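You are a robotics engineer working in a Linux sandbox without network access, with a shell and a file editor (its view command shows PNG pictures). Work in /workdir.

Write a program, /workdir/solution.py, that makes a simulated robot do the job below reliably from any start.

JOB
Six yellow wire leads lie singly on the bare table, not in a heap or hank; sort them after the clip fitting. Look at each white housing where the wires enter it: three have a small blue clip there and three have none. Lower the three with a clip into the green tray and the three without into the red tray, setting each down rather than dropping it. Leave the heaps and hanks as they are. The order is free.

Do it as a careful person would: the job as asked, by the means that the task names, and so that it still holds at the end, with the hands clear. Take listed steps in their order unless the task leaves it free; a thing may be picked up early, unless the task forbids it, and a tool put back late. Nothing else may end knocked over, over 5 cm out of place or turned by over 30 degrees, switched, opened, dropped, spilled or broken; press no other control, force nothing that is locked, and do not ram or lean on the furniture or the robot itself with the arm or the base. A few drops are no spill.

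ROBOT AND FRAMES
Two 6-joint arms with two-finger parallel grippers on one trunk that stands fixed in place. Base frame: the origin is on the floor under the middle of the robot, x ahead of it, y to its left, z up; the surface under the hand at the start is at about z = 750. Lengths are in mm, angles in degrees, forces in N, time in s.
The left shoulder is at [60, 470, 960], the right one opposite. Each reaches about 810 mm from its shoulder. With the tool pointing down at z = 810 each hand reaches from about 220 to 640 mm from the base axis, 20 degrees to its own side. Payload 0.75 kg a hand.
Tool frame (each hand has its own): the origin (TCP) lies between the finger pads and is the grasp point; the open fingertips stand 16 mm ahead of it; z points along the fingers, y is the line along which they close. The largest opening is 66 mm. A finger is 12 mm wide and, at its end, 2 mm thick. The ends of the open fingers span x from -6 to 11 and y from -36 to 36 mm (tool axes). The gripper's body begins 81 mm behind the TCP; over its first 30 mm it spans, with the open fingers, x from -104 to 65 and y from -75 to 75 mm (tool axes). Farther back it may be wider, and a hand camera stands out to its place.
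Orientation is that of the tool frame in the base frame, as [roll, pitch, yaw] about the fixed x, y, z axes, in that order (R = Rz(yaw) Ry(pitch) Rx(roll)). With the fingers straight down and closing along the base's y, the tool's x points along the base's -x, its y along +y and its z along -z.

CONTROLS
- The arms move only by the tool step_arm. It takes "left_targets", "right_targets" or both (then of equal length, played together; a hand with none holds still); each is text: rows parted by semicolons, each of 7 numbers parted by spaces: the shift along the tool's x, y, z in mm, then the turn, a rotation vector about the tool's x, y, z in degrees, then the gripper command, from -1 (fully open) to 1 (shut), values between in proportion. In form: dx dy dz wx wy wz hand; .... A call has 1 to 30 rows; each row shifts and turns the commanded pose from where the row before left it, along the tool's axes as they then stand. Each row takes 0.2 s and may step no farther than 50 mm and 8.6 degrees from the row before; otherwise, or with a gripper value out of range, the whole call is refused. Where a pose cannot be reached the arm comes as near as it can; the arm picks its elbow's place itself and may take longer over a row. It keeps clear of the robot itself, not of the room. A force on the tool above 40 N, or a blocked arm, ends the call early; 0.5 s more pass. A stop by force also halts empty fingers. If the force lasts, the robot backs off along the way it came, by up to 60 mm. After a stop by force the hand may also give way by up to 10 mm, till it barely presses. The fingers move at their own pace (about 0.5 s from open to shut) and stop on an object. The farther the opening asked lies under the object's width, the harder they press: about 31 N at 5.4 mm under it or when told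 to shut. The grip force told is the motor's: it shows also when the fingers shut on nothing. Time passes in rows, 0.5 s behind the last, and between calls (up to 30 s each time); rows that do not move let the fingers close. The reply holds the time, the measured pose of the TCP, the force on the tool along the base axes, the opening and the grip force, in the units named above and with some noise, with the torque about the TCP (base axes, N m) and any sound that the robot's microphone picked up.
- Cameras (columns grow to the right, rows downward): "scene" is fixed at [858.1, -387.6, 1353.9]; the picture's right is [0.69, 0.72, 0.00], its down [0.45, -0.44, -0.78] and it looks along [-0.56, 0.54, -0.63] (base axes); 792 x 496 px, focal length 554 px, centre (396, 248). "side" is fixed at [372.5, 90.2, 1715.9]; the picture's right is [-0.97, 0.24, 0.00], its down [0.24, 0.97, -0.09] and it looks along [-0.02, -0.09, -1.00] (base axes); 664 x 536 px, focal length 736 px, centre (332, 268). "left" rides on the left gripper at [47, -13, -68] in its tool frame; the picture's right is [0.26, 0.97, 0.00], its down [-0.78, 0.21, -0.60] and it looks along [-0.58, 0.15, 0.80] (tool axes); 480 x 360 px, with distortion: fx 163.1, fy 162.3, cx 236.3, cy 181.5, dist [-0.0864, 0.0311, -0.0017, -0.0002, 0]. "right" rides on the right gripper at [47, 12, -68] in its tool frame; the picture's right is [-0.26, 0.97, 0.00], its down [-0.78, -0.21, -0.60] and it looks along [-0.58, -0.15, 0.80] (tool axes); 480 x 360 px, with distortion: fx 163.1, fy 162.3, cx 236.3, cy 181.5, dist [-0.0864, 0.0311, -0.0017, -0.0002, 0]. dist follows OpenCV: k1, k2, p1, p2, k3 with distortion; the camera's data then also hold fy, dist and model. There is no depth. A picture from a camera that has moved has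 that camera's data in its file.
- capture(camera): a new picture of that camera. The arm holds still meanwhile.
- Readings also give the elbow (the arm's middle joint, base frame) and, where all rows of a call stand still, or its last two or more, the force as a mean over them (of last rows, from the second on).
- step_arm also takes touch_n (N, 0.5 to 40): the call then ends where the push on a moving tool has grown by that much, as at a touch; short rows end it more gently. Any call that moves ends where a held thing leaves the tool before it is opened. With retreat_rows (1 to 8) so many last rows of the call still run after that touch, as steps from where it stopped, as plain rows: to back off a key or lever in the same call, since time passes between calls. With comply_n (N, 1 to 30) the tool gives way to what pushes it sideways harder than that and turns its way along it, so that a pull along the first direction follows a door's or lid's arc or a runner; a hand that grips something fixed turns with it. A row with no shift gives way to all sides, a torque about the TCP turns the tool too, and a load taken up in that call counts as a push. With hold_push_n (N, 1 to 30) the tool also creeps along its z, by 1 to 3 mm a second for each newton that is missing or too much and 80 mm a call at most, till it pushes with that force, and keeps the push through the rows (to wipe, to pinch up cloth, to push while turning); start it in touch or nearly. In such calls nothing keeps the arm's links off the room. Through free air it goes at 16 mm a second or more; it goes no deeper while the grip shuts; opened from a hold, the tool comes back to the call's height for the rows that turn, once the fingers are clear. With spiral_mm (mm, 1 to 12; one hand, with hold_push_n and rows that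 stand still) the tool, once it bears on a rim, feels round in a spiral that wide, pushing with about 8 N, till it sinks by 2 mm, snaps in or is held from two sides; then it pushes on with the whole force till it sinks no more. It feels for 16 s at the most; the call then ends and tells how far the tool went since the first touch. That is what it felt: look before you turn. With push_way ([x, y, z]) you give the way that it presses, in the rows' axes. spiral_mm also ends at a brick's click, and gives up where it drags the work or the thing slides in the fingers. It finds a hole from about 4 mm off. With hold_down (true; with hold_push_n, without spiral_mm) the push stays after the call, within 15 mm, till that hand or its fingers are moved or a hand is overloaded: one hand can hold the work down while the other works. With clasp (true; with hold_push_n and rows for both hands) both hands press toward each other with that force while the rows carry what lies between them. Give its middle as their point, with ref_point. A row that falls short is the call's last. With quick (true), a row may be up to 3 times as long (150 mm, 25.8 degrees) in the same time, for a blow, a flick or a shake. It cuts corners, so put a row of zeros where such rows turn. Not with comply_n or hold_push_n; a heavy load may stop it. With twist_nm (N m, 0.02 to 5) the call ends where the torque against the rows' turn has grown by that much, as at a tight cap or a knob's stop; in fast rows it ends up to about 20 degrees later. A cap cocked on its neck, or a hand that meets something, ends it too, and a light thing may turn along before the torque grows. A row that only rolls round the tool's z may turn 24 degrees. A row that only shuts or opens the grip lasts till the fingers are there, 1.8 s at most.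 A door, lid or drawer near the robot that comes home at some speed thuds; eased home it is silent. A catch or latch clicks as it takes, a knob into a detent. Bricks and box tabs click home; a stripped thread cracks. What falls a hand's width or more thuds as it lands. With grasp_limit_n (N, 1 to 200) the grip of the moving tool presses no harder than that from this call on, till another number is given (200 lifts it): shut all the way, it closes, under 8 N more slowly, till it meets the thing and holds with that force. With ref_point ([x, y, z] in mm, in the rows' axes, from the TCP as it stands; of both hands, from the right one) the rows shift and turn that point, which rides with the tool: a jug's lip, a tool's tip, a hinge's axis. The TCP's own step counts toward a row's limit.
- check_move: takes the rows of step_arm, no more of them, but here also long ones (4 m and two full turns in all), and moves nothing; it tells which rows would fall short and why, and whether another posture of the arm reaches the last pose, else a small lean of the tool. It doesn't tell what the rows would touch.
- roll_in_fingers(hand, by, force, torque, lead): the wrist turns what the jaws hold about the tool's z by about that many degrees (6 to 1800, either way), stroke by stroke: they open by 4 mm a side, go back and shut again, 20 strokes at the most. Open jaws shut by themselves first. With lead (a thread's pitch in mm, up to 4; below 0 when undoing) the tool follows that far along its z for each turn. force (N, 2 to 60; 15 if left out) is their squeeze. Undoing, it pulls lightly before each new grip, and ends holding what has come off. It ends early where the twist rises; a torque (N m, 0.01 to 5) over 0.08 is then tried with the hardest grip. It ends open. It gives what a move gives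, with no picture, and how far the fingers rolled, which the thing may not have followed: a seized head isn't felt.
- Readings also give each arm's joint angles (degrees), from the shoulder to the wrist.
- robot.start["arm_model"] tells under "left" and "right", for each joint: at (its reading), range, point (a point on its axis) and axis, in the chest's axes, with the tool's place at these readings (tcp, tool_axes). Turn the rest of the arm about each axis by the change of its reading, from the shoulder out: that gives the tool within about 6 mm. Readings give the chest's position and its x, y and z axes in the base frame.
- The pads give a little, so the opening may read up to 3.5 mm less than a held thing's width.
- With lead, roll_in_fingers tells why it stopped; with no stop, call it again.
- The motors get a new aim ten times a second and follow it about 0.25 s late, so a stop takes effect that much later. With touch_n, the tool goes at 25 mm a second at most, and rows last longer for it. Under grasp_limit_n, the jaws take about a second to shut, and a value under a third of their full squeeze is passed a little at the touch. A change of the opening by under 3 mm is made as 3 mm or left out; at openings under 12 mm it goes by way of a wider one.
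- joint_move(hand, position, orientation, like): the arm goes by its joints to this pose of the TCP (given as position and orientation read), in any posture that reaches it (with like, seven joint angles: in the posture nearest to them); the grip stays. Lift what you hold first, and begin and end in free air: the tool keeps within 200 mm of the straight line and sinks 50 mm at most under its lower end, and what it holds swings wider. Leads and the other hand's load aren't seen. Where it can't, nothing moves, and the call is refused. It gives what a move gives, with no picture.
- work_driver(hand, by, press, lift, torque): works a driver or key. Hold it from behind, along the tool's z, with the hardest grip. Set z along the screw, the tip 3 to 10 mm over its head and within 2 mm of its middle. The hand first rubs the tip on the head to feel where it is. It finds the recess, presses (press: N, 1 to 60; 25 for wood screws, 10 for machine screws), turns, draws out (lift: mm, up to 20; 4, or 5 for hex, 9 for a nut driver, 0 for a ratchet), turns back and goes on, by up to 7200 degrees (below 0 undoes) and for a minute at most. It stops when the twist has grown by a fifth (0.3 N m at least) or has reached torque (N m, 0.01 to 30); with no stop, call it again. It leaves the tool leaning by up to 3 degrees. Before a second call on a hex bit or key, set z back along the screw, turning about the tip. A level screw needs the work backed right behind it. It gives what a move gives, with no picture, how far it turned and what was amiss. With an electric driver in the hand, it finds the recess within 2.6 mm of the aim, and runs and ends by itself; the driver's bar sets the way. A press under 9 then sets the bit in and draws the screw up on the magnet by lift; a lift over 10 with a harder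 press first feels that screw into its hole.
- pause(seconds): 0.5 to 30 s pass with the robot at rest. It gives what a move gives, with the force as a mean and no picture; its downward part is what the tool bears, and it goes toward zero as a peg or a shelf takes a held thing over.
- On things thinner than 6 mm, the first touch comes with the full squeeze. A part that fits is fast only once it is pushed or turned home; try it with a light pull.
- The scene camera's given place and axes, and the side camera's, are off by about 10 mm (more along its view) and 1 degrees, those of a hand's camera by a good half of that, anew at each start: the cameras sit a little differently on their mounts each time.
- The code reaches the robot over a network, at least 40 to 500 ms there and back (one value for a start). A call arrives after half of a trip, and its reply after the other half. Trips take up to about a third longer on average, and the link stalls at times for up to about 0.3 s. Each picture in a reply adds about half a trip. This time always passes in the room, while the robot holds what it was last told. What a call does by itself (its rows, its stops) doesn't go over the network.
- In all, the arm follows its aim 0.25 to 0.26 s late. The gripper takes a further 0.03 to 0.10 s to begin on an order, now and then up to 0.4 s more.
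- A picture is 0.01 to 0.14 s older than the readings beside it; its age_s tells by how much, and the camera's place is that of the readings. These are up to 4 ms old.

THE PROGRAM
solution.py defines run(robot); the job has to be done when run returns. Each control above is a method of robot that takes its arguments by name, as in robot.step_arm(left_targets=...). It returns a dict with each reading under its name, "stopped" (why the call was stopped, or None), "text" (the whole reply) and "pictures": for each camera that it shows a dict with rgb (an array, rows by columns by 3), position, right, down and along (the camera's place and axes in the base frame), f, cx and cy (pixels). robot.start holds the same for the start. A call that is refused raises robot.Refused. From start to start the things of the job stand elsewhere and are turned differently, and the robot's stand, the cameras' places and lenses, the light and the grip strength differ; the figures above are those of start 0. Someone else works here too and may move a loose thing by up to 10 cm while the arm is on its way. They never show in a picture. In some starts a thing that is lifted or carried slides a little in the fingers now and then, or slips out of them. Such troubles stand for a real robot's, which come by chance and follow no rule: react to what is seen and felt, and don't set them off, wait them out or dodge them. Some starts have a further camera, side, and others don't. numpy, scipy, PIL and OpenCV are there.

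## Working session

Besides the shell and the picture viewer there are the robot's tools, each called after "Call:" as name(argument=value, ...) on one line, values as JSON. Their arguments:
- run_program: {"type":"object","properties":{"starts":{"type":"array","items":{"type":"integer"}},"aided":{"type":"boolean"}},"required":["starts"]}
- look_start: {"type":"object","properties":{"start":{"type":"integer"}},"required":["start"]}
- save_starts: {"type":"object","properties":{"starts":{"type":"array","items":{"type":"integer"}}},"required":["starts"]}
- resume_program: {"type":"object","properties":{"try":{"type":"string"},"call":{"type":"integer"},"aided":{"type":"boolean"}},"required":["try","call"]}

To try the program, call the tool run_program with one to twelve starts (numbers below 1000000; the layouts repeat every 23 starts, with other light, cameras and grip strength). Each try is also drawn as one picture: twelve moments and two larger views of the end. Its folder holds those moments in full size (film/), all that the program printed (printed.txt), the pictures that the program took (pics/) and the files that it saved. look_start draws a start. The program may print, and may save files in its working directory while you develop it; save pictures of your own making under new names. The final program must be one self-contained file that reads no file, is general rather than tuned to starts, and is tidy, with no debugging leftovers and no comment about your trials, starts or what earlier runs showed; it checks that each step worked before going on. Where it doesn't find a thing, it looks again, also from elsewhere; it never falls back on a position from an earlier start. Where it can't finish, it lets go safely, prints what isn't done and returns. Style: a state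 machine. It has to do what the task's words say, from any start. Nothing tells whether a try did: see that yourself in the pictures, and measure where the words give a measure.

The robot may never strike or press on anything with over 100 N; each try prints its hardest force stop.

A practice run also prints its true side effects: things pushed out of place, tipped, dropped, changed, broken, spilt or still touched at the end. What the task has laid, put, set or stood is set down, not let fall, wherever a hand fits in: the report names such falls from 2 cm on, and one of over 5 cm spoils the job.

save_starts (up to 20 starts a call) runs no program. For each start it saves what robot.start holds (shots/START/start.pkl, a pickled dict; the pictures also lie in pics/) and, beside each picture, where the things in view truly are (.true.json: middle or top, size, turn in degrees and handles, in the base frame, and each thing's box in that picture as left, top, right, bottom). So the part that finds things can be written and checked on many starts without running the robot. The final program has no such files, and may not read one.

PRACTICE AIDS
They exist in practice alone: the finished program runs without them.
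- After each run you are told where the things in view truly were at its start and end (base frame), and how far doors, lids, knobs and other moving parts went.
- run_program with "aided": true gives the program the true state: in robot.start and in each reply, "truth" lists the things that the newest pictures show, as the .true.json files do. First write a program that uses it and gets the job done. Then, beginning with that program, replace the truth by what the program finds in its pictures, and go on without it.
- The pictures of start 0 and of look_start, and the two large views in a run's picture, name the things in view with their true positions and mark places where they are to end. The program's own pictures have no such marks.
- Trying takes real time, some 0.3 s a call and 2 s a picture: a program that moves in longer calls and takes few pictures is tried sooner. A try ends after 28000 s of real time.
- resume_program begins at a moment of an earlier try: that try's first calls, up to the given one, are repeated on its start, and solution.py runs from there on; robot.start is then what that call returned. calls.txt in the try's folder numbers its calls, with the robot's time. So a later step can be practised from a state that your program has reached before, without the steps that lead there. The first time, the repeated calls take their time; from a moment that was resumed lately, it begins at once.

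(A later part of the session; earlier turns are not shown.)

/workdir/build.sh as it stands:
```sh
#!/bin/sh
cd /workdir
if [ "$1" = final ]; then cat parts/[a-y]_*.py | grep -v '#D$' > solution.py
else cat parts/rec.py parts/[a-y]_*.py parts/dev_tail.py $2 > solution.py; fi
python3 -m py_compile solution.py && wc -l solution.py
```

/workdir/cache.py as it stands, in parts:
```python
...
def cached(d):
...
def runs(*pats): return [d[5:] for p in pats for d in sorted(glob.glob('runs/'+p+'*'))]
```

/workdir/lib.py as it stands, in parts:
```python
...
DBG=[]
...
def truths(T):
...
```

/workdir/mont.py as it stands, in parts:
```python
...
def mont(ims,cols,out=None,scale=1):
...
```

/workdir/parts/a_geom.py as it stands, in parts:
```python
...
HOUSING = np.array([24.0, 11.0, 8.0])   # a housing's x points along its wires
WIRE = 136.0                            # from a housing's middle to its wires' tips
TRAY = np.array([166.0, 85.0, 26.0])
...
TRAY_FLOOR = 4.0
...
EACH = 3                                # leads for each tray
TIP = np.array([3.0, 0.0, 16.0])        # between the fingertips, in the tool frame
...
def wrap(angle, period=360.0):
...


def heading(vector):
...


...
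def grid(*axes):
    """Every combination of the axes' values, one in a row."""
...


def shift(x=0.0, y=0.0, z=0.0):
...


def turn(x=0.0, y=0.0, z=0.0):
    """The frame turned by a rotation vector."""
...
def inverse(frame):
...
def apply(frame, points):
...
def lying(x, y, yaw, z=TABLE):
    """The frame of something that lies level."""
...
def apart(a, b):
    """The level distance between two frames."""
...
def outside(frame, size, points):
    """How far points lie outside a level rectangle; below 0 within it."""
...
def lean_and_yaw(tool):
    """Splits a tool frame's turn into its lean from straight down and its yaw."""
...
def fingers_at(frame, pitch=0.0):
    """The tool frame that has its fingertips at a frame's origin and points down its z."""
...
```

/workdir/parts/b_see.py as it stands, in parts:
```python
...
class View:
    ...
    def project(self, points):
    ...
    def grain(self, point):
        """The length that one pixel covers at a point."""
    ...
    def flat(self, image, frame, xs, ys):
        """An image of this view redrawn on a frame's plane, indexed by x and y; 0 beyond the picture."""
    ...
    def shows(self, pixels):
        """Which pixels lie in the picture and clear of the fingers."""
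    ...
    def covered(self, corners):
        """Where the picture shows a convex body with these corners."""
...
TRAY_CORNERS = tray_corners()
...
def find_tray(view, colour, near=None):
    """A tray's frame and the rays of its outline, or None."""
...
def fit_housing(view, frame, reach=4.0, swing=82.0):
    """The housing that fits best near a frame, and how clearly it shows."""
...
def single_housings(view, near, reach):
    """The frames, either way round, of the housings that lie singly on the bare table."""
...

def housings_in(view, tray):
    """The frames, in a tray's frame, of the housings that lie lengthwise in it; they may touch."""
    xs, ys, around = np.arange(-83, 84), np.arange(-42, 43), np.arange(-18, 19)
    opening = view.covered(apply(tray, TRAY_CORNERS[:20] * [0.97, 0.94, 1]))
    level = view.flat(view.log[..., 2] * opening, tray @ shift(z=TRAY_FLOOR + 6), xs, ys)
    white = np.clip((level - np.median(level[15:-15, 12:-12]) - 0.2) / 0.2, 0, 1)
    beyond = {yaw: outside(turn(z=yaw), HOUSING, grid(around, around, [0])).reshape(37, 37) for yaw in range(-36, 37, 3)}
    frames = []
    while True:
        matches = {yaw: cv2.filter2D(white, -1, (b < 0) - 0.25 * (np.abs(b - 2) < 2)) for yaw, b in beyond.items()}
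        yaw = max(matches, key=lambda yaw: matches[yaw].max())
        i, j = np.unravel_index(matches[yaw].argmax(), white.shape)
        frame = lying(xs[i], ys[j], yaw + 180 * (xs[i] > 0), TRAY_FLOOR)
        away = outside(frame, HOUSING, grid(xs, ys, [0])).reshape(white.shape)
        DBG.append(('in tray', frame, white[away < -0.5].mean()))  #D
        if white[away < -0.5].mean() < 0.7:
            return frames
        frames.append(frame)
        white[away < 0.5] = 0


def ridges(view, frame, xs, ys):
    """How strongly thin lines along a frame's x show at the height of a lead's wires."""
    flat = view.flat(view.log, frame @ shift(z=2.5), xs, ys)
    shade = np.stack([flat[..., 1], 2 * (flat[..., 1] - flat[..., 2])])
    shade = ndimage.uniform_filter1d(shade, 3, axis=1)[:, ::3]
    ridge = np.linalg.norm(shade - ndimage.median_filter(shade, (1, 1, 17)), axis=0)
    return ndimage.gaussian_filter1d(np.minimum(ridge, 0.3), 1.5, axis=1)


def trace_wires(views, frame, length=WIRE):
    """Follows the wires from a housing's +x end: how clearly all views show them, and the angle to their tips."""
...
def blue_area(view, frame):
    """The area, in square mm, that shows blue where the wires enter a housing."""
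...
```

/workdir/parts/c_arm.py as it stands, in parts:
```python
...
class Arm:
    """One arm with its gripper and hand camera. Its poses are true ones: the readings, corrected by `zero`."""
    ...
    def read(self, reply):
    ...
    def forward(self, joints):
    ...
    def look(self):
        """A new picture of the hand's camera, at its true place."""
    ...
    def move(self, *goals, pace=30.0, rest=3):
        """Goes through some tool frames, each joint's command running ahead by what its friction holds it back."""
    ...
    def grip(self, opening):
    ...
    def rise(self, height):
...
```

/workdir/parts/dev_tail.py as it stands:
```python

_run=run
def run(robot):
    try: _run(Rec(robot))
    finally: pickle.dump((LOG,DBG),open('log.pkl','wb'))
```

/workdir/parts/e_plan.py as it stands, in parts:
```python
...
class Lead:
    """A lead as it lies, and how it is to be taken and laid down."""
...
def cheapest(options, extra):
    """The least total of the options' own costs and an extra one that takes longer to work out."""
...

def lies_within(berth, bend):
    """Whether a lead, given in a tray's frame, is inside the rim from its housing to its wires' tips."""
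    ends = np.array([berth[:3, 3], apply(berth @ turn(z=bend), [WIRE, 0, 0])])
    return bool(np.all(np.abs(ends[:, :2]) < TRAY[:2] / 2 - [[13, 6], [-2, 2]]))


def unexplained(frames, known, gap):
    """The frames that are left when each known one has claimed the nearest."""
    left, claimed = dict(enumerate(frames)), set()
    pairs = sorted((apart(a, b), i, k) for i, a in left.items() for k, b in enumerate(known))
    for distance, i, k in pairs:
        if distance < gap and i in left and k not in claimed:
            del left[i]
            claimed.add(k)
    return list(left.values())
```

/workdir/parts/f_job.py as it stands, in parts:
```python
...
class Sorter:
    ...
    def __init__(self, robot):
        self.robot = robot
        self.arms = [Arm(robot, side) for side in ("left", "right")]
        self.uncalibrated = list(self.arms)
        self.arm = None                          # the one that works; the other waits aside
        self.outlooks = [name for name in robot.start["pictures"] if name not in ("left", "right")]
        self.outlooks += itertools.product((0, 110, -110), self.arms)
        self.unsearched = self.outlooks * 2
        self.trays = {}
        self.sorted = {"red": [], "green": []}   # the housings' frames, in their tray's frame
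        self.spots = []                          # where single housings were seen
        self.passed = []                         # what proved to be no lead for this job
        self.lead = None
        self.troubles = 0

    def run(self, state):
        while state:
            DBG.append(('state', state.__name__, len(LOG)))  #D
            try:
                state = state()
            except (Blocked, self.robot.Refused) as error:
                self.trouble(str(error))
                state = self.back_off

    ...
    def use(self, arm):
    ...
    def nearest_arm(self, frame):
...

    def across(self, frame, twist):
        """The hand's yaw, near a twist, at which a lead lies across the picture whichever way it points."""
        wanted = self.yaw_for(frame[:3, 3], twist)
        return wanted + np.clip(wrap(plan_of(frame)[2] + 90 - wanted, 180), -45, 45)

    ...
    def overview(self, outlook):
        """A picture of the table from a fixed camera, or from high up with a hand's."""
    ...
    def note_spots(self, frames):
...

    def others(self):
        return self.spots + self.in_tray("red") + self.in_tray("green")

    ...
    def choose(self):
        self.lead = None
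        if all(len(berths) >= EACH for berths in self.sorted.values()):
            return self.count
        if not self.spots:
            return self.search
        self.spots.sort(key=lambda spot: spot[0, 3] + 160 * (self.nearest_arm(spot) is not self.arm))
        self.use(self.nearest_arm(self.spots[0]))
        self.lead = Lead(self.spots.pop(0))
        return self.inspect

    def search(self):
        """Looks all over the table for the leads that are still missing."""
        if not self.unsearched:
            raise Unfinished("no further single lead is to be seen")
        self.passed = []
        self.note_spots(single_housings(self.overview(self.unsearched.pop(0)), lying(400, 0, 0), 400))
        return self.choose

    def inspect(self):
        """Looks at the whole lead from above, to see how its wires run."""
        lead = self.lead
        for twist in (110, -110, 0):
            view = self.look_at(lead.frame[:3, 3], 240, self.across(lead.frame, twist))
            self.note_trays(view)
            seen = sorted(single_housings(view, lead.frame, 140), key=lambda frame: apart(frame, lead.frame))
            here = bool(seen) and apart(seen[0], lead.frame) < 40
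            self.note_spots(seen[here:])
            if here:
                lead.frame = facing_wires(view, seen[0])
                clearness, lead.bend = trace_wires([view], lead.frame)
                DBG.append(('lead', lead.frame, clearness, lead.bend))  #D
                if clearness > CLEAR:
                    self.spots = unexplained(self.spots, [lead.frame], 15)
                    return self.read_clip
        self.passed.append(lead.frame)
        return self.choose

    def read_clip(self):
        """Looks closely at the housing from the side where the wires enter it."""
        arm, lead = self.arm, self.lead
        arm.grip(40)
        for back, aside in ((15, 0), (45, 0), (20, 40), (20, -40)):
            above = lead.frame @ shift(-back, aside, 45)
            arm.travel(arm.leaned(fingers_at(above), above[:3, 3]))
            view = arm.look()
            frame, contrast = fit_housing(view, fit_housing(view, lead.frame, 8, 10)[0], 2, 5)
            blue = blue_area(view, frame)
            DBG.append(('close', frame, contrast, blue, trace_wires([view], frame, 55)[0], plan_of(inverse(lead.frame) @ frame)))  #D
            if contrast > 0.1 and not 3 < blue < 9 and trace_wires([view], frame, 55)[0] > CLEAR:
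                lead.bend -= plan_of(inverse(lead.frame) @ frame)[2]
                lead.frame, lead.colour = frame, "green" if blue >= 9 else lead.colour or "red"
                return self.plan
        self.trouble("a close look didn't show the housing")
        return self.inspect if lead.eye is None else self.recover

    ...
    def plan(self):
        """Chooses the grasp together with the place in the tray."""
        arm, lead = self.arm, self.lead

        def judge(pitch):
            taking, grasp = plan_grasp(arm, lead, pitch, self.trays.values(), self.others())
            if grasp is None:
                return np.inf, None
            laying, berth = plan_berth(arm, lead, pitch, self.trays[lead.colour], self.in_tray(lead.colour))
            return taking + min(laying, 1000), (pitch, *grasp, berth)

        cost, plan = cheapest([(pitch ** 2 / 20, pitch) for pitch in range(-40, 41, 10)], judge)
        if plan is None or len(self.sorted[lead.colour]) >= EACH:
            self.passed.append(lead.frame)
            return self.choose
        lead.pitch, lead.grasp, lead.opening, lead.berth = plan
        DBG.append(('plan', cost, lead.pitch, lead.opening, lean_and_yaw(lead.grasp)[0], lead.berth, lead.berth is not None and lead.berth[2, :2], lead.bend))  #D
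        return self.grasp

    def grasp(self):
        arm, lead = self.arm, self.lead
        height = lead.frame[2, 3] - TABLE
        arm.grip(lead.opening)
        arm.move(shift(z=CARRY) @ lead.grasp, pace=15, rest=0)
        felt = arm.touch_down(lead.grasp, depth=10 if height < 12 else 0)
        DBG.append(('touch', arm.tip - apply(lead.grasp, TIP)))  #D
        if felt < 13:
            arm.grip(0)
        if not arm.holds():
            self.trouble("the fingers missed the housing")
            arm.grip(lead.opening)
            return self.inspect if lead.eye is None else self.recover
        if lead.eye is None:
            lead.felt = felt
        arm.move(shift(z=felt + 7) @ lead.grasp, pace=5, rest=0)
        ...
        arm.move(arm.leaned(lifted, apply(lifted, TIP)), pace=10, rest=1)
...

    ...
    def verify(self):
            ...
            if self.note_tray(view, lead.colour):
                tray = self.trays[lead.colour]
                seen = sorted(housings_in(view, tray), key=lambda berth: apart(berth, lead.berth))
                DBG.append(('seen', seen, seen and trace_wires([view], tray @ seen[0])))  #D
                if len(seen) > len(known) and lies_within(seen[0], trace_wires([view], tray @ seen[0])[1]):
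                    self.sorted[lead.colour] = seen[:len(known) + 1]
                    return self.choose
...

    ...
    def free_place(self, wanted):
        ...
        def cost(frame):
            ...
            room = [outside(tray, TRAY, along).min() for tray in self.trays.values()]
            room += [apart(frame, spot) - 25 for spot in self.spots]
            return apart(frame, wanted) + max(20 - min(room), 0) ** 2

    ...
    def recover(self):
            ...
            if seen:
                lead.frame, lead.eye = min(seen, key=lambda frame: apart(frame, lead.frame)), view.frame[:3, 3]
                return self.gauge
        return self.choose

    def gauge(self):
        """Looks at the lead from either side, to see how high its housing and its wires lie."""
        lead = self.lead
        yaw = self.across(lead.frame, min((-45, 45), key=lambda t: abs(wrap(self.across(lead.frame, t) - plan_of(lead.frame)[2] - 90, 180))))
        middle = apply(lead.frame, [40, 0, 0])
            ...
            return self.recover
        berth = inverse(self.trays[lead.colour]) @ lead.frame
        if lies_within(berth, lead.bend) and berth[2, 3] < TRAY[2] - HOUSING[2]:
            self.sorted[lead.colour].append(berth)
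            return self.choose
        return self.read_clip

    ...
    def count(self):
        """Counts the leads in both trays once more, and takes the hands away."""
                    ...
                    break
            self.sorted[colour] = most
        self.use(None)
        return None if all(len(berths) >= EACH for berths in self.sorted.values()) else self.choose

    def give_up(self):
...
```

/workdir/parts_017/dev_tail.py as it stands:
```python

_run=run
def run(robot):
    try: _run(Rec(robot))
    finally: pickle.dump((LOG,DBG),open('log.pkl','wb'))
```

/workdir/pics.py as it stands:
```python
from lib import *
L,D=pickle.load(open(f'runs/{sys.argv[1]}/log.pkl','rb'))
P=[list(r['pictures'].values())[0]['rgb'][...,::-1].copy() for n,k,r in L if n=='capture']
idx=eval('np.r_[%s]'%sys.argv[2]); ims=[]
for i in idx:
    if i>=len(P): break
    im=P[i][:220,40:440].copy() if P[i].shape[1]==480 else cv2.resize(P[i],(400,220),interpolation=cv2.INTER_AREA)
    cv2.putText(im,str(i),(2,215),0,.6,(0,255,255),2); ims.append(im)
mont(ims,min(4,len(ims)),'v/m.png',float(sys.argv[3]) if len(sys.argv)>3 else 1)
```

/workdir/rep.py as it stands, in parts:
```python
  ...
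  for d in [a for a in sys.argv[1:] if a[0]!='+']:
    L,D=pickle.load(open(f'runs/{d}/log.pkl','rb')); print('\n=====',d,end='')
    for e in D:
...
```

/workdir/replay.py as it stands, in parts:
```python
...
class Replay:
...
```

Call:
run_program(starts=[36,38,42], aided=true)

```text
start 36: the program ran to its end; ended at 550 s after 335 calls; force stops 0; side effects: none; picture: runs/018_start36/film.png
truly, at the start (base frame, mm): finished wire lead middle [400.0, 82.0, 754.0], turned 0.0 degrees; pass tray middle [524.0, 59.0, 763.0], turned -8.0 degrees; finished wire lead middle [400.0, -138.0, 754.0], turned 0.0 degrees; rework tray middle [489.0, -104.0, 763.0], turned 84.0 degrees; finished wire lead middle [340.0, 82.0, 754.0], turned 0.0 degrees; finished wire lead middle [340.0, -138.0, 754.0], turned 0.0 degrees; finished wire lead middle [280.0, 82.0, 754.0], turned 0.0 degrees; finished wire lead middle [280.0, -138.0, 754.0], turned 0.0 degrees; flexible wire lead middle [575.0, 260.0, 783.0], turned 122.0 degrees; checker test key middle [588.0, -85.0, 794.0], slid to -0.0 (shut 0.0, open 3.0); parts scale tare button middle [489.0, -364.0, 769.0], slid to -0.0 (shut 0.0, open 2.0); flexible wire lead middle [601.0, 260.0, 775.0], turned 135.0 degrees; checker power switch middle [588.0, -47.0, 791.0], turned to -12.0 degrees (shut -12.0, open 12.0); banded lead hank middle [611.0, 292.0, 769.0], turned -90.0 degrees; parts scale middle [575.0, -309.0, 759.0], turned -90.0 degrees; clip checker middle [615.0, -85.0, 778.0], turned -90.0 degrees
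truly, at the end (base frame, mm): finished wire lead middle [463.0, 65.0, 758.0], turned -113.0 degrees; pass tray middle [523.0, 59.0, 763.0], turned -9.0 degrees; finished wire lead middle [481.0, -162.0, 758.0], turned 170.0 degrees; rework tray middle [492.0, -102.0, 763.0], turned 83.0 degrees; finished wire lead middle [457.0, 43.0, 758.0], turned 83.0 degrees; finished wire lead middle [454.0, -157.0, 758.0], turned 156.0 degrees; finished wire lead middle [468.0, 92.0, 759.0], turned 72.0 degrees; finished wire lead middle [503.0, -167.0, 760.0], turned -92.0 degrees; parts scale tare button middle [489.0, -364.0, 769.0], slid to -0.0 (shut 0.0, open 2.0); banded lead hank middle [611.0, 292.0, 769.0], turned -90.0 degrees; flexible wire lead middle [575.0, 260.0, 783.0], turned 122.0 degrees; parts scale middle [575.0, -309.0, 759.0], turned -90.0 degrees; retainer clip middle [574.0, 432.0, 752.0], turned 170.0 degrees; retainer clip middle [588.0, 424.0, 760.0], turned 62.0 degrees; flexible wire lead middle [601.0, 260.0, 775.0], turned 135.0 degrees; retainer clip middle [593.0, 428.0, 764.0], turned -26.0 degrees
truly, parts that move: checker test key slides from 0 (shut) to 3 (open) mm: -0 at the start, -0 to -0 on the way, -0 at the end; parts scale tare button slides from 0 (shut) to 2 (open) mm: -0 at the start, -0 to -0 on the way, -0 at the end; checker power switch turns from -12 (shut) to 12 (open) degrees: -12 at the start, -12 to -12 on the way, -12 at the end
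Trying again: test drop
Trying again: test drop
Trying again: test drop
Trying again: test drop
Done: three leads with a clip lie in the green tray, three without in the red one.

start 38: the program ran to its end; ended at 604 s after 334 calls; force stops 0; side effects: none; picture: runs/018_start38/film.png
truly, at the start (base frame, mm): finished wire lead middle [400.0, 182.0, 754.0], turned 0.0 degrees; pass tray middle [534.0, 185.0, 763.0], turned 120.0 degrees; finished wire lead middle [400.0, -38.0, 754.0], turned 0.0 degrees; rework tray middle [503.0, -27.0, 763.0], turned -90.0 degrees; finished wire lead middle [340.0, 182.0, 754.0], turned 0.0 degrees; finished wire lead middle [340.0, -38.0, 754.0], turned 0.0 degrees; finished wire lead middle [280.0, 182.0, 754.0], turned 0.0 degrees; finished wire lead middle [280.0, -38.0, 754.0], turned 0.0 degrees; retainer clip middle [280.0, 172.0, 755.0], turned 0.0 degrees; checker test key middle [588.0, 15.0, 794.0], slid to -0.0 (shut 0.0, open 3.0); parts scale tare button middle [489.0, -264.0, 769.0], slid to -0.0 (shut 0.0, open 2.0); checker power switch middle [588.0, 53.0, 791.0], turned to -12.0 degrees (shut -12.0, open 12.0); flexible wire lead middle [575.0, 360.0, 783.0], turned 122.0 degrees; parts scale middle [575.0, -209.0, 759.0], turned -90.0 degrees; clip checker middle [615.0, 15.0, 778.0], turned -90.0 degrees; flexible wire lead middle [601.0, 360.0, 775.0], turned 135.0 degrees
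truly, at the end (base frame, mm): finished wire lead middle [514.0, 242.0, 759.0], turned 41.0 degrees; pass tray middle [537.0, 185.0, 763.0], turned 119.0 degrees; finished wire lead middle [493.0, -4.0, 760.0], turned 173.0 degrees; rework tray middle [506.0, -31.0, 763.0], turned -88.0 degrees; finished wire lead middle [497.0, 230.0, 760.0], turned -143.0 degrees; finished wire lead middle [528.0, -91.0, 758.0], turned 177.0 degrees; finished wire lead middle [527.0, 251.0, 758.0], turned 25.0 degrees; finished wire lead middle [481.0, -92.0, 759.0], turned 166.0 degrees; parts scale tare button middle [489.0, -264.0, 769.0], slid to -0.0 (shut 0.0, open 2.0); flexible wire lead middle [575.0, 360.0, 783.0], turned 122.0 degrees; banded lead hank middle [611.0, 392.0, 769.0], turned -90.0 degrees; flexible wire lead middle [601.0, 360.0, 775.0], turned 135.0 degrees; parts scale middle [575.0, -209.0, 759.0], turned -90.0 degrees; retainer clip middle [594.0, 553.0, 767.0], turned -91.0 degrees; retainer clip middle [611.0, 523.0, 761.0], turned -169.0 degrees; retainer clip middle [640.0, 460.0, 752.0], turned -80.0 degrees
truly, parts that move: checker test key slides from 0 (shut) to 3 (open) mm: -0 at the start, -0 to -0 on the way, -0 at the end; parts scale tare button slides from 0 (shut) to 2 (open) mm: -0 at the start, -0 to -0 on the way, -0 at the end; checker power switch turns from -12 (shut) to 12 (open) degrees: -12 at the start, -12 to -12 on the way, -12 at the end
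Trying again: test drop
Trying again: the lead met the tray's rim
Trying again: test drop
Trying again: test drop
Not done, since no further single lead is to be seen. Leads still missing: 1 in the red tray and 0 in the green tray

start 42: the program ran to its end; ended at 612 s after 378 calls; force stops 0; side effects: none; picture: runs/018_start42/film.png
truly, at the start (base frame, mm): finished wire lead middle [450.0, 82.0, 754.0], turned 0.0 degrees; pass tray middle [606.0, 108.0, 763.0], turned -174.0 degrees; finished wire lead middle [450.0, -138.0, 754.0], turned 0.0 degrees; rework tray middle [553.0, -127.0, 763.0], turned -90.0 degrees; finished wire lead middle [390.0, 82.0, 754.0], turned 0.0 degrees; finished wire lead middle [390.0, -138.0, 754.0], turned 0.0 degrees; finished wire lead middle [330.0, 82.0, 754.0], turned 0.0 degrees; finished wire lead middle [330.0, -138.0, 754.0], turned 0.0 degrees; parts scale tare button middle [539.0, -364.0, 769.0], slid to -0.0 (shut 0.0, open 2.0); checker test key middle [638.0, -85.0, 794.0], slid to -0.0 (shut 0.0, open 3.0); retainer clip middle [390.0, 72.0, 755.0], turned 0.0 degrees; checker power switch middle [638.0, -47.0, 791.0], turned to -12.0 degrees (shut -12.0, open 12.0); parts scale middle [625.0, -309.0, 759.0], turned -90.0 degrees; clip checker middle [665.0, -85.0, 778.0], turned -90.0 degrees
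truly, at the end (base frame, mm): finished wire lead middle [540.0, 105.0, 759.0], turned -98.0 degrees; pass tray middle [603.0, 115.0, 763.0], turned -175.0 degrees; finished wire lead middle [552.0, -185.0, 759.0], turned -178.0 degrees; rework tray middle [553.0, -127.0, 763.0], turned -89.0 degrees; finished wire lead middle [549.0, 80.0, 759.0], turned 102.0 degrees; finished wire lead middle [582.0, -190.0, 758.0], turned 14.0 degrees; finished wire lead middle [538.0, 123.0, 758.0], turned 91.0 degrees; finished wire lead middle [530.0, -187.0, 758.0], turned -178.0 degrees; parts scale tare button middle [539.0, -364.0, 769.0], slid to -0.0 (shut 0.0, open 2.0); banded lead hank middle [661.0, 292.0, 769.0], turned -90.0 degrees; flexible wire lead middle [625.0, 259.0, 783.0], turned 122.0 degrees; parts scale middle [625.0, -309.0, 759.0], turned -90.0 degrees; flexible wire lead middle [651.0, 260.0, 775.0], turned 135.0 degrees
truly, parts that move: parts scale tare button slides from 0 (shut) to 2 (open) mm: -0 at the start, -0 to -0 on the way, -0 at the end; checker test key slides from 0 (shut) to 3 (open) mm: -0 at the start, -0 to -0 on the way, -0 at the end; checker power switch turns from -12 (shut) to 12 (open) degrees: -12 at the start, -12 to -12 on the way, -12 at the end
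Trying again: test drop
Trying again: test drop
Trying again: test drop
Trying again: test drop
Trying again: test drop
Done: three leads with a clip lie in the green tray, three without in the red one.
```

```bash
cd /workdir; cat > rec.py <<'E'
from rep import *
for d in sys.argv[1:]:
    L,D=pickle.load(open(f'runs/{d}/log.pkl','rb')); print('\n==',d,end=''); on=0
    for e in D:
        if e[0]=='state':
            n=sum(x[0]=='capture' for x in L[:e[2]]); last=e[2]
            if e[1] in('recover','back_off'):
                if not on: print()
                on=1
            if on: print(e[1].upper()[:5]+'@%d'%n,end=' ')
            if e[1]=='choose': on=0
        elif on and e[0] in('gauge','close','touch','loose'):
            print(' '.join(' '.join(map(fmt,e[1:] if e[0]!='close' else e[2:])).split()).replace('[ ','[') if e[0]!='loose' else len(e[1]),end='; ')
            if e[0]=='gauge':
                T=[x[2].get('truth') for x in L[last:] if x[0]=='capture'][0]
                if T:
                    t=min([t for t in T if 'finished' in t['name']],key=lambda t:np.linalg.norm(np.array(t['centre'])-e[1][:3,3])); print('TRUE',*['%.0f'%x for x in(*t['centre'],wrap(t['yaw']-90),t['tilt'])],end='; ')
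E
python3 rec.py 018_start36 018_start38 018_start42
```

```text
== 018_start36
BACK_@15 RECOV@15 1; GAUGE@16 [378.2 -192.0 -179.6 756.3] -6.25 0.30 0.12 3.37; TRUE 372 -189 757 -86 82; READ_@18 0.37 0.00 0.26 [1.2 2.2 2.6]; PLAN@19 GRASP@19 [-0.4 0.6 -2.8]; CARRY@19 LINE_@19 SET_D@20 [-0.6 -0.1 1.6]; VERIF@20 CHOOS@21 
BACK_@39 RECOV@39 1; GAUGE@40 [412.5 63.2 147.8 750.0] -0.02 0.39 0.12 -7.54; TRUE 408 69 754 149 90; READ_@42 0.35 25.00 0.23 [-0.2 1.2 0.1]; PLAN@43 GRASP@43 [-1.5 0.2 4.4]; CARRY@43 BACK_@43 RECOV@43 1; GAUGE@44 [427.2 63.7 -17.2 776.0] -0.96 0.42 0.18 14.04; TRUE 423 69 778 163 96; READ_@46 0.42 0.00 0.26 [1.0 -1.6 -4.2]; PLAN@47 GRASP@47 [-1.1 2.5 -0.6]; CARRY@47 BACK_@47 RECOV@47 1; GAUGE@48 [432.9 88.0 -29.9 777.5] -27.32 0.33 0.23 10.01; TRUE 428 92 778 152 94; READ_@50 0.40 3.25 0.28 [0.0 -1.6 -3.5]; 0.41 2.50 0.18 [0.2 -1.9 -3.0]; PLAN@52 GRASP@52 [-0.5 1.2 0.2]; CARRY@52 LINE_@52 SET_D@53 [0.6 -0.9 3.1]; VERIF@53 CHOOS@54 
== 018_start38
BACK_@15 RECOV@15 1; GAUGE@16 [409.0 -110.8 107.5 753.4] 6.59 0.41 0.16 -11.63; TRUE 417 -122 754 106 90; READ_@18 0.44 0.00 0.25 [1.6 -0.8 -2.5]; PLAN@19 GRASP@19 [-0.5 0.9 -0.3]; CARRY@19 LINE_@19 SET_D@20 [0.5 4.0 18.4]; CARRY@20 LINE_@20 SET_D@21 [2.8 4.4 1.8]; VERIF@21 CHOOS@22 
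BACK_@24 RECOV@24 2; GAUGE@25 [426.7 -122.1 157.7 753.0] 1.97 0.40 0.14 9.19; TRUE 433 -135 754 158 90; READ_@27 0.43 0.00 0.28 [0.6 0.6 -0.5]; PLAN@28 GRASP@28 [-0.9 0.3 -1.6]; CARRY@28 LINE_@28 SET_D@29 [3.6 4.6 4.5]; VERIF@29 CHOOS@30 
BACK_@39 RECOV@39 1; GAUGE@40 [410.6 223.7 -70.5 751.3] -1.27 0.27 0.13 -5.88; TRUE 405 223 754 109 91; READ_@42 0.22 0.00 0.25 [0.4 0.8 -0.3]; PLAN@43 GRASP@43 [-0.4 0.0 1.5]; CARRY@43 LINE_@43 SET_D@44 [3.3 -1.8 0.8]; VERIF@44 CHOOS@45 
== 018_start42
BACK_@19 RECOV@19 1; GAUGE@20 [575.5 -227.3 90.1 772.8] -12.77 0.43 0.28 0.00; TRUE 567 -225 782 88 98; READ_@22 0.42 0.00 0.28 [-0.0 2.9 -3.8]; PLAN@23 GRASP@23 [1.3 0.8 1.2]; CARRY@23 BACK_@23 RECOV@23 1; GAUGE@24 [576.0 -229.4 92.3 774.6] -19.53 0.43 0.29 0.84; TRUE 567 -227 783 91 100; READ_@26 0.43 0.00 0.29 [-0.6 2.6 -2.5]; PLAN@27 GRASP@27 [-1.9 0.4 -3.9]; CARRY@27 BACK_@27 RECOV@27 1; GAUGE@28 [574.0 -232.5 92.5 774.6] -19.49 0.44 0.24 -8.37; TRUE 567 -231 778 -92 100; READ_@30 0.47 0.00 0.29 [0.7 0.9 -2.5]; PLAN@31 GRASP@31 [0.6 1.5 0.7]; CARRY@31 LINE_@31 SET_D@32 [0.7 1.7 0.0]; VERIF@32 CHOOS@33 
BACK_@39 RECOV@39 1; GAUGE@40 [472.4 82.4 91.0 752.5] 2.53 0.37 0.10 7.54; TRUE 467 77 754 89 91; READ_@42 0.33 21.50 0.25 [-1.8 -0.6 -2.0]; PLAN@43 GRASP@43 [2.0 -3.3 0.8]; CARRY@43 LINE_@43 SET_D@44 [3.3 -0.6 1.5]; VERIF@44 CHOOS@45 
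BACK_@51 RECOV@51 1; GAUGE@52 [507.7 95.5 15.1 774.4] -9.41 0.43 0.21 11.63; TRUE 502 91 778 -166 96; READ_@54 0.44 2.50 0.26 [-1.4 -1.4 -2.3]; PLAN@55 GRASP@55 [1.1 -2.0 -2.5]; CARRY@55 LINE_@55 SET_D@56 [1.3 -0.4 0.4]; VERIF@56 CHOOS@57 
```

```bash
cd /workdir && cat > hist.py <<'E'
from lib import *
for d in sys.argv[1:]:
    L,D=pickle.load(open(f'runs/{d}/log.pkl','rb')); seen=[]; n=-1; print('\n==',d)
    st={e[2]:e[1] for e in D if e[0]=='state'}; cur=''
    for i,(name,k,r) in enumerate(L):
        cur=st.get(i,cur); n+=name=='capture'
        if name not in('capture','start'): continue
        for t in r.get('truth',[]):
            if 'finished' in t['name'] or t['name'] in('pass tray','rework tray'):
                c=np.array(t['centre'])
                if all(np.linalg.norm(c-s)>7 for s in seen):
                    seen.append(c)
                    if i: print('%d %s %s %d,%d,%d %d;'%(n,cur[:4],t['name'][:4],*c,t['yaw']),end=' ')
E
python3 hist.py 018_start38; python3 rep.py 018_start38 | sed -n '7,16p' | cut -c1-330 | grep -i verif; python3 pics.py 018_start38 19,20,21,28,29,32,33,34
```

```text
== 018_start38
15 reco fini 417,-122,754 -164; 19 line fini 495,-46,812 142; 19 line fini 488,-127,793 -174; 21 veri fini 481,-8,761 85; 21 veri fini 491,-88,758 -177; 24 reco fini 433,-135,754 -112; 28 line fini 488,-5,760 -179; 28 line fini 523,-128,794 176; 29 veri fini 528,-91,758 177; 29 veri fini 481,-92,759 166; 35 line fini 503,280,794 26; 36 veri fini 522,250,758 25; 39 reco fini 405,223,754 -161; 43 line fini 469,260,797 -142; 44 veri fini 495,231,758 -143; 47 line fini 486,267,796 39; 48 veri fini 514,242,759 41;  CARRY@20  LINE_UP@20 [-0.5 -0.1 0.1];  SET_DOWN@21 [2.8 4.4 1.8];  VERIFY@21 ([-56.0 14.0 6.0 4.0] [24.0 23.0 174.0 4.0]) (0.29 -12.44);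 
```

View /workdir/v/m.png

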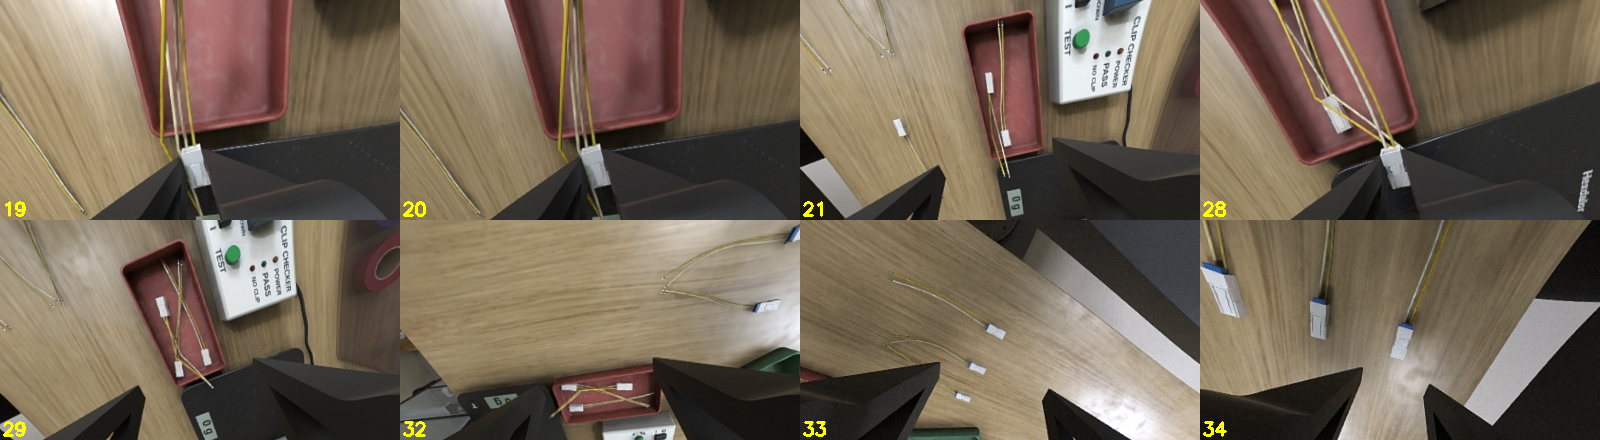

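```bash
cd /workdir && cat > t9.py <<'E'
from cache import *
np.set_printoptions(precision=1)
for d in runs(*sys.argv[1:]):
    L,D=pickle.load(open(f'runs/{d}/log.pkl','rb')); o=[];G=[];S=[];C=[];U=[]
    for k,e in enumerate(D):
        if e[0]=='state': st=e[1]
        if e[0]=='state' and e[1]=='set_down' and D[k+1][0]=='move': m=D[k+1]; o.append((apply(m[3],TIP)-apply(m[2],TIP))[2])
        if e[0]=='state' and e[1] in('carry','line_up') and D[k-1][0]=='move': m=D[k-1]; C.append((apply(m[3],TIP)-apply(m[2],TIP))[2])
        if e[0]=='touch': (G if st=='grasp' else S).append(np.hypot(*e[1][:2]))
        if e[0]=='line up': U.append(np.hypot(*e[1][:2]))
    f=lambda a:np.percentile(a,[50,100])
    print(d,'dip',np.percentile(o,[0,100]),'carry',np.percentile(C,[0,100]),'grasp',f(G),'set',f(S),'lineup',f(U))
E
python3 t9.py 017 018; python3 - <<'E'
from lib import *
L,D=pickle.load(open('runs/018_start38/log.pkl','rb'))
k=[k for k,e in enumerate(D) if e[0]=='state' and e[1]=='set_down'][2]
print(D[k][2])
for e in D[k:k+6]:
    if e[0]=='move': print(apply(e[2],TIP),apply(e[3],TIP)-apply(e[2],TIP),lean_and_yaw(e[2]),e[4],e[5])
E
```

```text
017_start25 dip [-9.8 -0.4] carry [-3.7  2.5] grasp [ 0.9  1.6] set [ 2.2  6.8] lineup [ 3.2  5.0]
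017_start29 dip [-1.3  0.5] carry [-3.3  2.6] grasp [ 1.1  1.6] set [ 1.5  3.7] lineup [ 1.9  3.0]
017_start30 dip [-2.1 -0.7] carry [-3.0  1.5] grasp [ 1.8  2.9] set [ 1.8  4.5] lineup [ 3.5  6.3]
017_start33 dip [-5.3  1.1] carry [-3.4  0.5] grasp [ 1.5  2.5] set [ 3.6  5.3] lineup [ 2.8  5.7]
017_start34 dip [-7.6  1.5] carry [-4.7  2.7] grasp [ 1.1  1.3] set [ 1.8  3.0] lineup [ 3.8  6.2]
017_start35 dip [-7.9  0.2] carry [-2.6  2.5] grasp [ 1.2  2.2] set [ 2.7  5.0] lineup [ 2.0  2.4]
018_start36 dip [-1.4  2.0] carry [-1.8  2.7] grasp [ 1.3  2.7] set [ 1.0  4.2] lineup [ 2.2  3.7]
018_start38 dip [-1.9  0.4] carry [-7.4  1.3] grasp [ 1.0  2.8] set [ 4.3  5.8] lineup [ 1.7  5.0]
018_start42 dip [-2.0  3.6] carry [-3.1  2.9] grasp [ 1.8  3.8] set [ 1.6  3.4] lineup [ 2.3  6.5]
151
[515.74 -72.89 794.26] [-2.43  1.46  0.44] (array([12.68, -6.04,  0.00]), 87.31693259518502) [ 1.00  1.00 -1.00 -1.00  1.00  1.00] [-0.02  0.49  0.39 -0.76 -0.74  0.65]
[515.64 -74.88 772.12] [ 0.06  0.59 -1.06] (array([ 6.68, -5.76,  0.00]), 87.0319857691458) [ 1.00  1.00 -1.00 -1.00  1.00  1.00] [-0.04  0.54 -0.02 -0.46  0.13  0.13]
[515.44 -78.86 768.84] [-0.43  0.16 -0.56] (array([ 3.68, -5.61,  0.00]), 86.89029040315165) [ 0.45  1.00 -1.00 -1.00  1.00  1.00] [ 0.05  0.63 -0.19 -0.79  0.17  0.57]
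[515.44 -78.86 760.84] [ 1.89  2.66  3.70] (array([ 3.68, -5.61,  0.00]), 86.89029040315165) [ 0.05  0.80 -0.11 -0.28 -0.62  0.23] [-0.10  0.59  0.54 -0.47 -0.56  0.33]
```

```bash
cd /workdir && cat > t15.py <<'E'
from cache import *
ims=[]
for d in runs('018'):
    for v in cached(d):
        if v.side!='left': continue
        for t in v.truth:
            if 'finished' not in t['name'] or t['centre'][1]<20 or t['centre'][2]>785: continue
            f=lying(*t['centre'][:2],t['yaw']+90,t['centre'][2]-4)
            if v.grain(f[:3,3])>1.7 or not v.shows(v.project(f[None,:3,3]))[0]: continue
            g,c=fit_housing(v,fit_housing(v,f,10,8)[0],3,4)
            if c<.15 or trace_wires([v],g,50)[0]<1.3*trace_wires([v],g@turn(z=180),50)[0]: continue
            e=apply(inverse(g),v.frame[:3,3]); ang=heading([e[2],e[0]-12])
            im=v.flat(v.rgb,g@shift(z=8),np.arange(-16,26,.25),np.arange(-12,12,.25)).astype(np.uint8)[...,::-1].copy()
            cv2.putText(im,'%d %.0f'%(ang,blue_area(v,g)),(2,12),0,.45,(255,0,255),1); ims.append((ang,im))
ims.sort(key=lambda x:-x[0]); mont([i for _,i in ims[:14]],14,'v/m.png',1)
E
python3 t15.py; grep -h -A12 '"retainer clip"' shots/10/pics/*left*.true.json | tr -d ' \n' | cut -c1-400
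```

```text
(no output)
```

View /workdir/v/m.png

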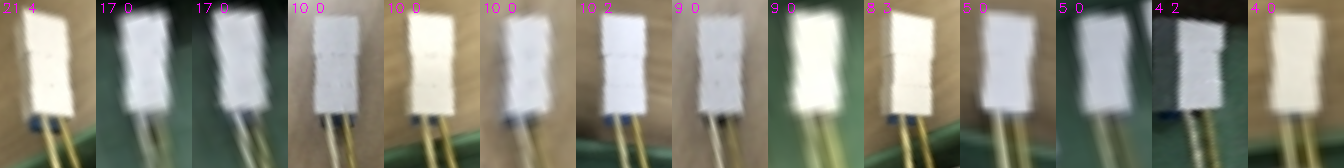

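```bash
cd /workdir && python3 - <<'E'
def sub(s,a,b):
    assert s.count(a)==1,(s.count(a),a); return s.replace(a,b)
p='parts/e_plan.py'; s=open(p).read()
a=s.index("def lies_within"); b=s.index("def unexplained"); lw=s[a:b]; s=s[:a]+s[b:]
open(p,'w').write(s)
p='parts/b_see.py'; s=open(p).read()
a=s.index("def housings_in"); b=s.index("def ridges")
s=s[:a]+lw+'''def housings_in(view, tray):
    """The frames, in a tray's frame, of the leads that lie wholly in it; their housings may touch."""
    xs, ys, around = np.arange(-83, 84), np.arange(-42, 43), np.arange(-18, 19)
    opening = view.covered(apply(tray, TRAY_CORNERS[:20] * [0.97, 0.94, 1]))
    level = view.flat(view.log[..., 2] * opening, tray @ shift(z=TRAY_FLOOR + 6), xs, ys)
    white = np.clip((level - np.median(level[15:-15, 12:-12]) - 0.2) / 0.2, 0, 1)
    beyond = {yaw: outside(turn(z=yaw), HOUSING, grid(around, around, [0])).reshape(37, 37) for yaw in range(-36, 37, 3)}
    frames = []
    while True:
        matches = {yaw: cv2.filter2D(white, -1, (b < 0) - 0.25 * (np.abs(b - 2) < 2)) for yaw, b in beyond.items()}
        yaw = max(matches, key=lambda yaw: matches[yaw].max())
        i, j = np.unravel_index(matches[yaw].argmax(), white.shape)
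        frame = lying(xs[i], ys[j], yaw + 180 * (xs[i] > 0), TRAY_FLOOR)
        away = outside(frame, HOUSING, grid(xs, ys, [0])).reshape(white.shape)
        if white[away < -0.5].mean() < 0.7:
            return frames
        white[away < 0.5] = 0
        DBG.append(('in tray', frame, trace_wires([view], tray @ frame)))  #D
        if lies_within(frame, trace_wires([view], tray @ frame)[1]):
            frames.append(frame)


'''+s[b:]
open(p,'w').write(s)

p='parts/f_job.py'; s=open(p).read()
s=sub(s,'''        self.unsearched = self.outlooks * 2
''','''        self.unsearched = (self.outlooks[:-4] + ["red", "green"] + self.outlooks[-4:]) * 2
''')
s=sub(s,'''    def across(self, frame, twist):''','''    def across(self, frame, twist, give=45):''')
s=sub(s,"wanted, 180), -45, 45)","wanted, 180), -give, give)")
a=s.index("        self.passed = []\n        self.note_spots(single"); b=s.index("    def inspect")
s=s[:a]+'''        outlook, self.passed = self.unsearched.pop(0), []
        if outlook in self.trays:
            self.lead = Lead(self.trays[outlook])
            self.use(self.nearest_arm(self.lead.frame))
            return self.recover
        self.note_spots(single_housings(self.overview(outlook), lying(400, 0, 0), 400))
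        return self.choose

'''+s[b:]
s=sub(s,'"""Looks all over the table for the leads that are still missing."""','"""Looks all over the table, and round the trays, for the leads that are still missing."""')
s=sub(s,'''                lead.frame, lead.colour = frame, "green" if blue >= 9 else lead.colour or "red"
''','''                # One that has fallen may lie with its clip underneath.
                hidden = lead.colour == "green" or (self.troubles > 0 and len(self.sorted["red"]) >= EACH)
                lead.frame, lead.colour = frame, "green" if blue >= 9 or hidden else "red"
''')
s=sub(s,'''        cost, plan = cheapest(''','''        berth = inverse(self.trays[lead.colour]) @ lead.frame
        if lies_within(berth, lead.bend) and berth[2, 3] < TRAY[2] - HOUSING[2]:
            self.sorted[lead.colour].append(berth)
            return self.choose
        cost, plan = cheapest(''')
a=s.index("        berth = inverse(self.trays[lead.colour]) @ lead.frame",s.index("def gauge")); b=s.index("        return self.read_clip",a)
s=s[:a]+s[b:]
a=s.index("        yaw = self.across(lead.frame, min("); b=s.index("        middle",a)
s=s[:a]+"        yaw = self.across(lead.frame, 0, give=90)\n"+s[b:]
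s=sub(s,'''                DBG.append(('seen', seen, seen and trace_wires([view], tray @ seen[0])))  #D
                if len(seen) > len(known) and lies_within(seen[0], trace_wires([view], tray @ seen[0])[1]):
''','''                if len(seen) > len(known):
''')
s=sub(s,'''                tray = self.trays[lead.colour]
                seen = sorted(housings_in(view, tray), key=lambda berth: apart(berth, lead.berth))
''','''                seen = housings_in(view, self.trays[lead.colour])
''')
s=sub(s,'''                lead.frame, lead.eye = min(seen, key=lambda frame: apart(frame, lead.frame)), view.frame[:3, 3]
''','''                nearest = min(seen, key=lambda frame: apart(frame, lead.frame))
                lead.colour = lead.colour if apart(nearest, lead.frame) < 70 else None
                lead.frame, lead.eye = nearest, view.frame[:3, 3]
''')
s=sub(s,"apart(frame, spot) - 25 for","apart(frame, spot) - 50 for")
s=sub(s,'''            self.sorted[colour] = most
        self.use(None)
        return None if all(len(berths) >= EACH for berths in self.sorted.values()) else self.choose
''','''            self.sorted[colour] = most
        self.use(None)
        return None if self.all_sorted() else self.choose
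''')
s=sub(s,"        if all(len(berths) >= EACH for berths in self.sorted.values()):\n","        if self.all_sorted():\n")
s=sub(s,'''    def others(self):''','''    def all_sorted(self):
        return all(len(berths) >= EACH for berths in self.sorted.values())

    def others(self):''')
open(p,'w').write(s)
E
cat > t10.py <<'E'
from cache import *
for d in runs(*sys.argv[1:]):
    o=''
    for v in cached(d):
        if v.state not in('verify','count'): continue
        H,Y=truths(v.truth); c='green' if v.side=='left' else 'red'
        t=find_tray(v,c,Y[c])[0]; DBG.clear(); F=housings_in(v,t)
        T=[h for h in H if outside(Y[c],TRAY,h[:3,3])<0]
        E=np.abs([np.r_[f[:2,3],apply(f@turn(z=b[1]),[WIRE,0,0])[:2]] for _,f,b in DBG]).max(0)
        o+=' | %d/%d'%(len(F),len(T))+(' %d %d %d %d'%tuple(E) if len(F)!=len(T) or np.any(E>[67,32,81,33]) else '')
    print(d,o)
E
python3 t10.py 016 017 018
```

```text
016_start1  | 1/1 | 2/2 | 3/3 | 1/1 | 2/2 | 3/3
016_start21  | 1/1
016_start4  | 1/1 | 2/2 | 3/3 64 33 75 8 | 1/1
016_start5  | 1/1
017_start25  | 1/1 | 2/2 | 3/3 | 0/1 83 34 51 11 | 1/2 82 30 69 13 | 2/3 70 24 72 19
017_start29  | 1/1 | 2/2 | 3/3 | 1/1 | 2/2 | 3/3
017_start30  | 1/1 | 2/2 | 3/3 | 1/1 | 2/2 | 3/3
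017_start33  | 1/1 | 2/2 | 3/3 | 1/1 | 2/2 | 3/3
017_start34  | 1/1 | 2/2 | 3/3 | 1/1 | 2/2 | 3/3
017_start35  | 1/1 | 2/2 | 3/3 | 1/1 | 2/2 | 3/3 66 27 73 36
018_start36  | 1/1 | 2/2 | 3/3 | 1/1 | 2/2 | 3/3 | 3/3 | 3/3
018_start38  | 1/2 56 23 111 25 | 2/3 60 27 103 23 | 1/1 | 2/2 | 3/3
018_start42  | 1/1 | 2/2 | 3/3 | 1/1 | 2/2 | 3/3 | 3/3 | 3/3
```

```bash
cd /workdir && cat > t16.py <<'E'
from cache import *
ims=[]
for d in runs(*sys.argv[1:]):
    rb=Replay(d); A={s:Arm(rb,s) for s in('left','right')}
    for e in rb.D:
        if e[0]=='cal': A[e[1]].zero=e[2]
    P=[];
    for e in rb.D:
        if e[0]=='plan': p=e[2]
        if e[0]=='state' and e[1]=='line_up': P.append(p)
    for v,p in zip([v for v in cached(d) if v.state=='line_up'],P):
        a=A[v.side]; f=a.forward(v.joints+a.zero)@inverse(fingers_at(np.eye(4),p))
        im=v.flat(v.rgb,f@shift(z=8),np.arange(-16,50,.5),np.arange(-13,13,.5)).astype(np.uint8)[...,::-1].copy()
        im[56,:6]=im[56,-6:]=im[:4,26]=(255,0,255); ims.append(im)
mont(ims,28,'v/m.png',1)
E
python3 t16.py 016 017 018_start42
```

```text
(no output)
```

View /workdir/v/m.png

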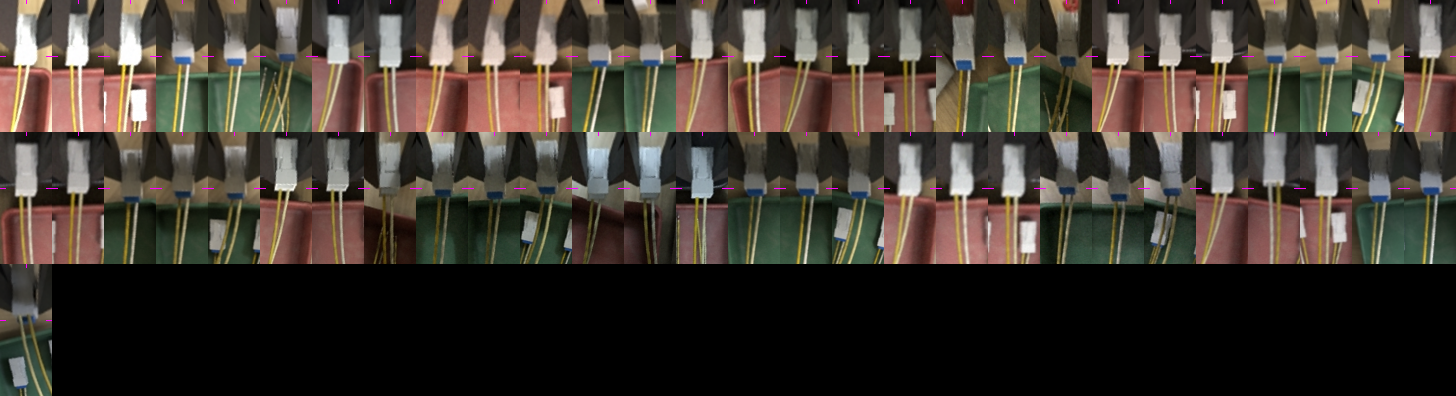

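```bash
cd /workdir && cat > ed.py <<'E'
def edit(p,*pairs):
    p='/workdir/parts/'+p; s=open(p).read()
    for a,b in zip(pairs[::2],pairs[1::2]):
        assert s.count(a)==1,(s.count(a),a); s=s.replace(a,b)
    open(p,'w').write(s)
E
python3 - <<'E'
from ed import edit
edit('f_job.py','''        if felt < 13:
            arm.grip(0)
''','''        seen, contrast = fit_housing(arm.look(), lead.frame, 5, 6)
        DBG.append(('between', contrast, apply(inverse(seen), arm.tip)))  #D
        if felt < 13 and contrast > 0.06 and abs(apply(inverse(seen), arm.tip)[0]) < 6:
            arm.grip(0)
''')
E
cat > test_moves.py <<'E'

import random
def _vec(lo,hi,a0=0,a1=360):
    return shift(*apply(turn(z=random.uniform(a0,a1)),[random.uniform(lo,hi),0,0]))
_n={}
def _wrap(name,when,f):
    old=getattr(Sorter,name)
    def g(self):
        _n[name,f]=_n.get((name,f),0)+1
        if _n[name,f] in when: print('TEST',f.__name__); f(self)
        return old(self)
    g.__name__=name; setattr(Sorter,name,g)
def tray_moved(s): s.trays[s.lead.colour]=_vec(50,100,110,250)@s.trays[s.lead.colour]@turn(z=random.uniform(-20,20))
def lead_moved(s): s.lead.frame=_vec(30,100,-100,100)@s.lead.frame
def late_move(s):
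    m=shift(y=-random.uniform(10,40)); s.lead.frame=m@s.lead.frame; s.lead.grasp=m@s.lead.grasp
def force_stop(s):
    a=s.arm; g=shift(y=40)@s.lead.grasp; a.move(shift(z=20)@g); a.move(shift(z=-28)@g,pace=3,rest=3); print('no stop',a.push); a.rise(40)
_wrap('carry',(1,4,7),tray_moved); _wrap('read_clip',(2,7),lead_moved); _wrap('grasp',(3,),late_move); _wrap('grasp',(1,7),force_stop)
E
./build.sh dev test_moves.py
```

```text
1277 solution.py
```

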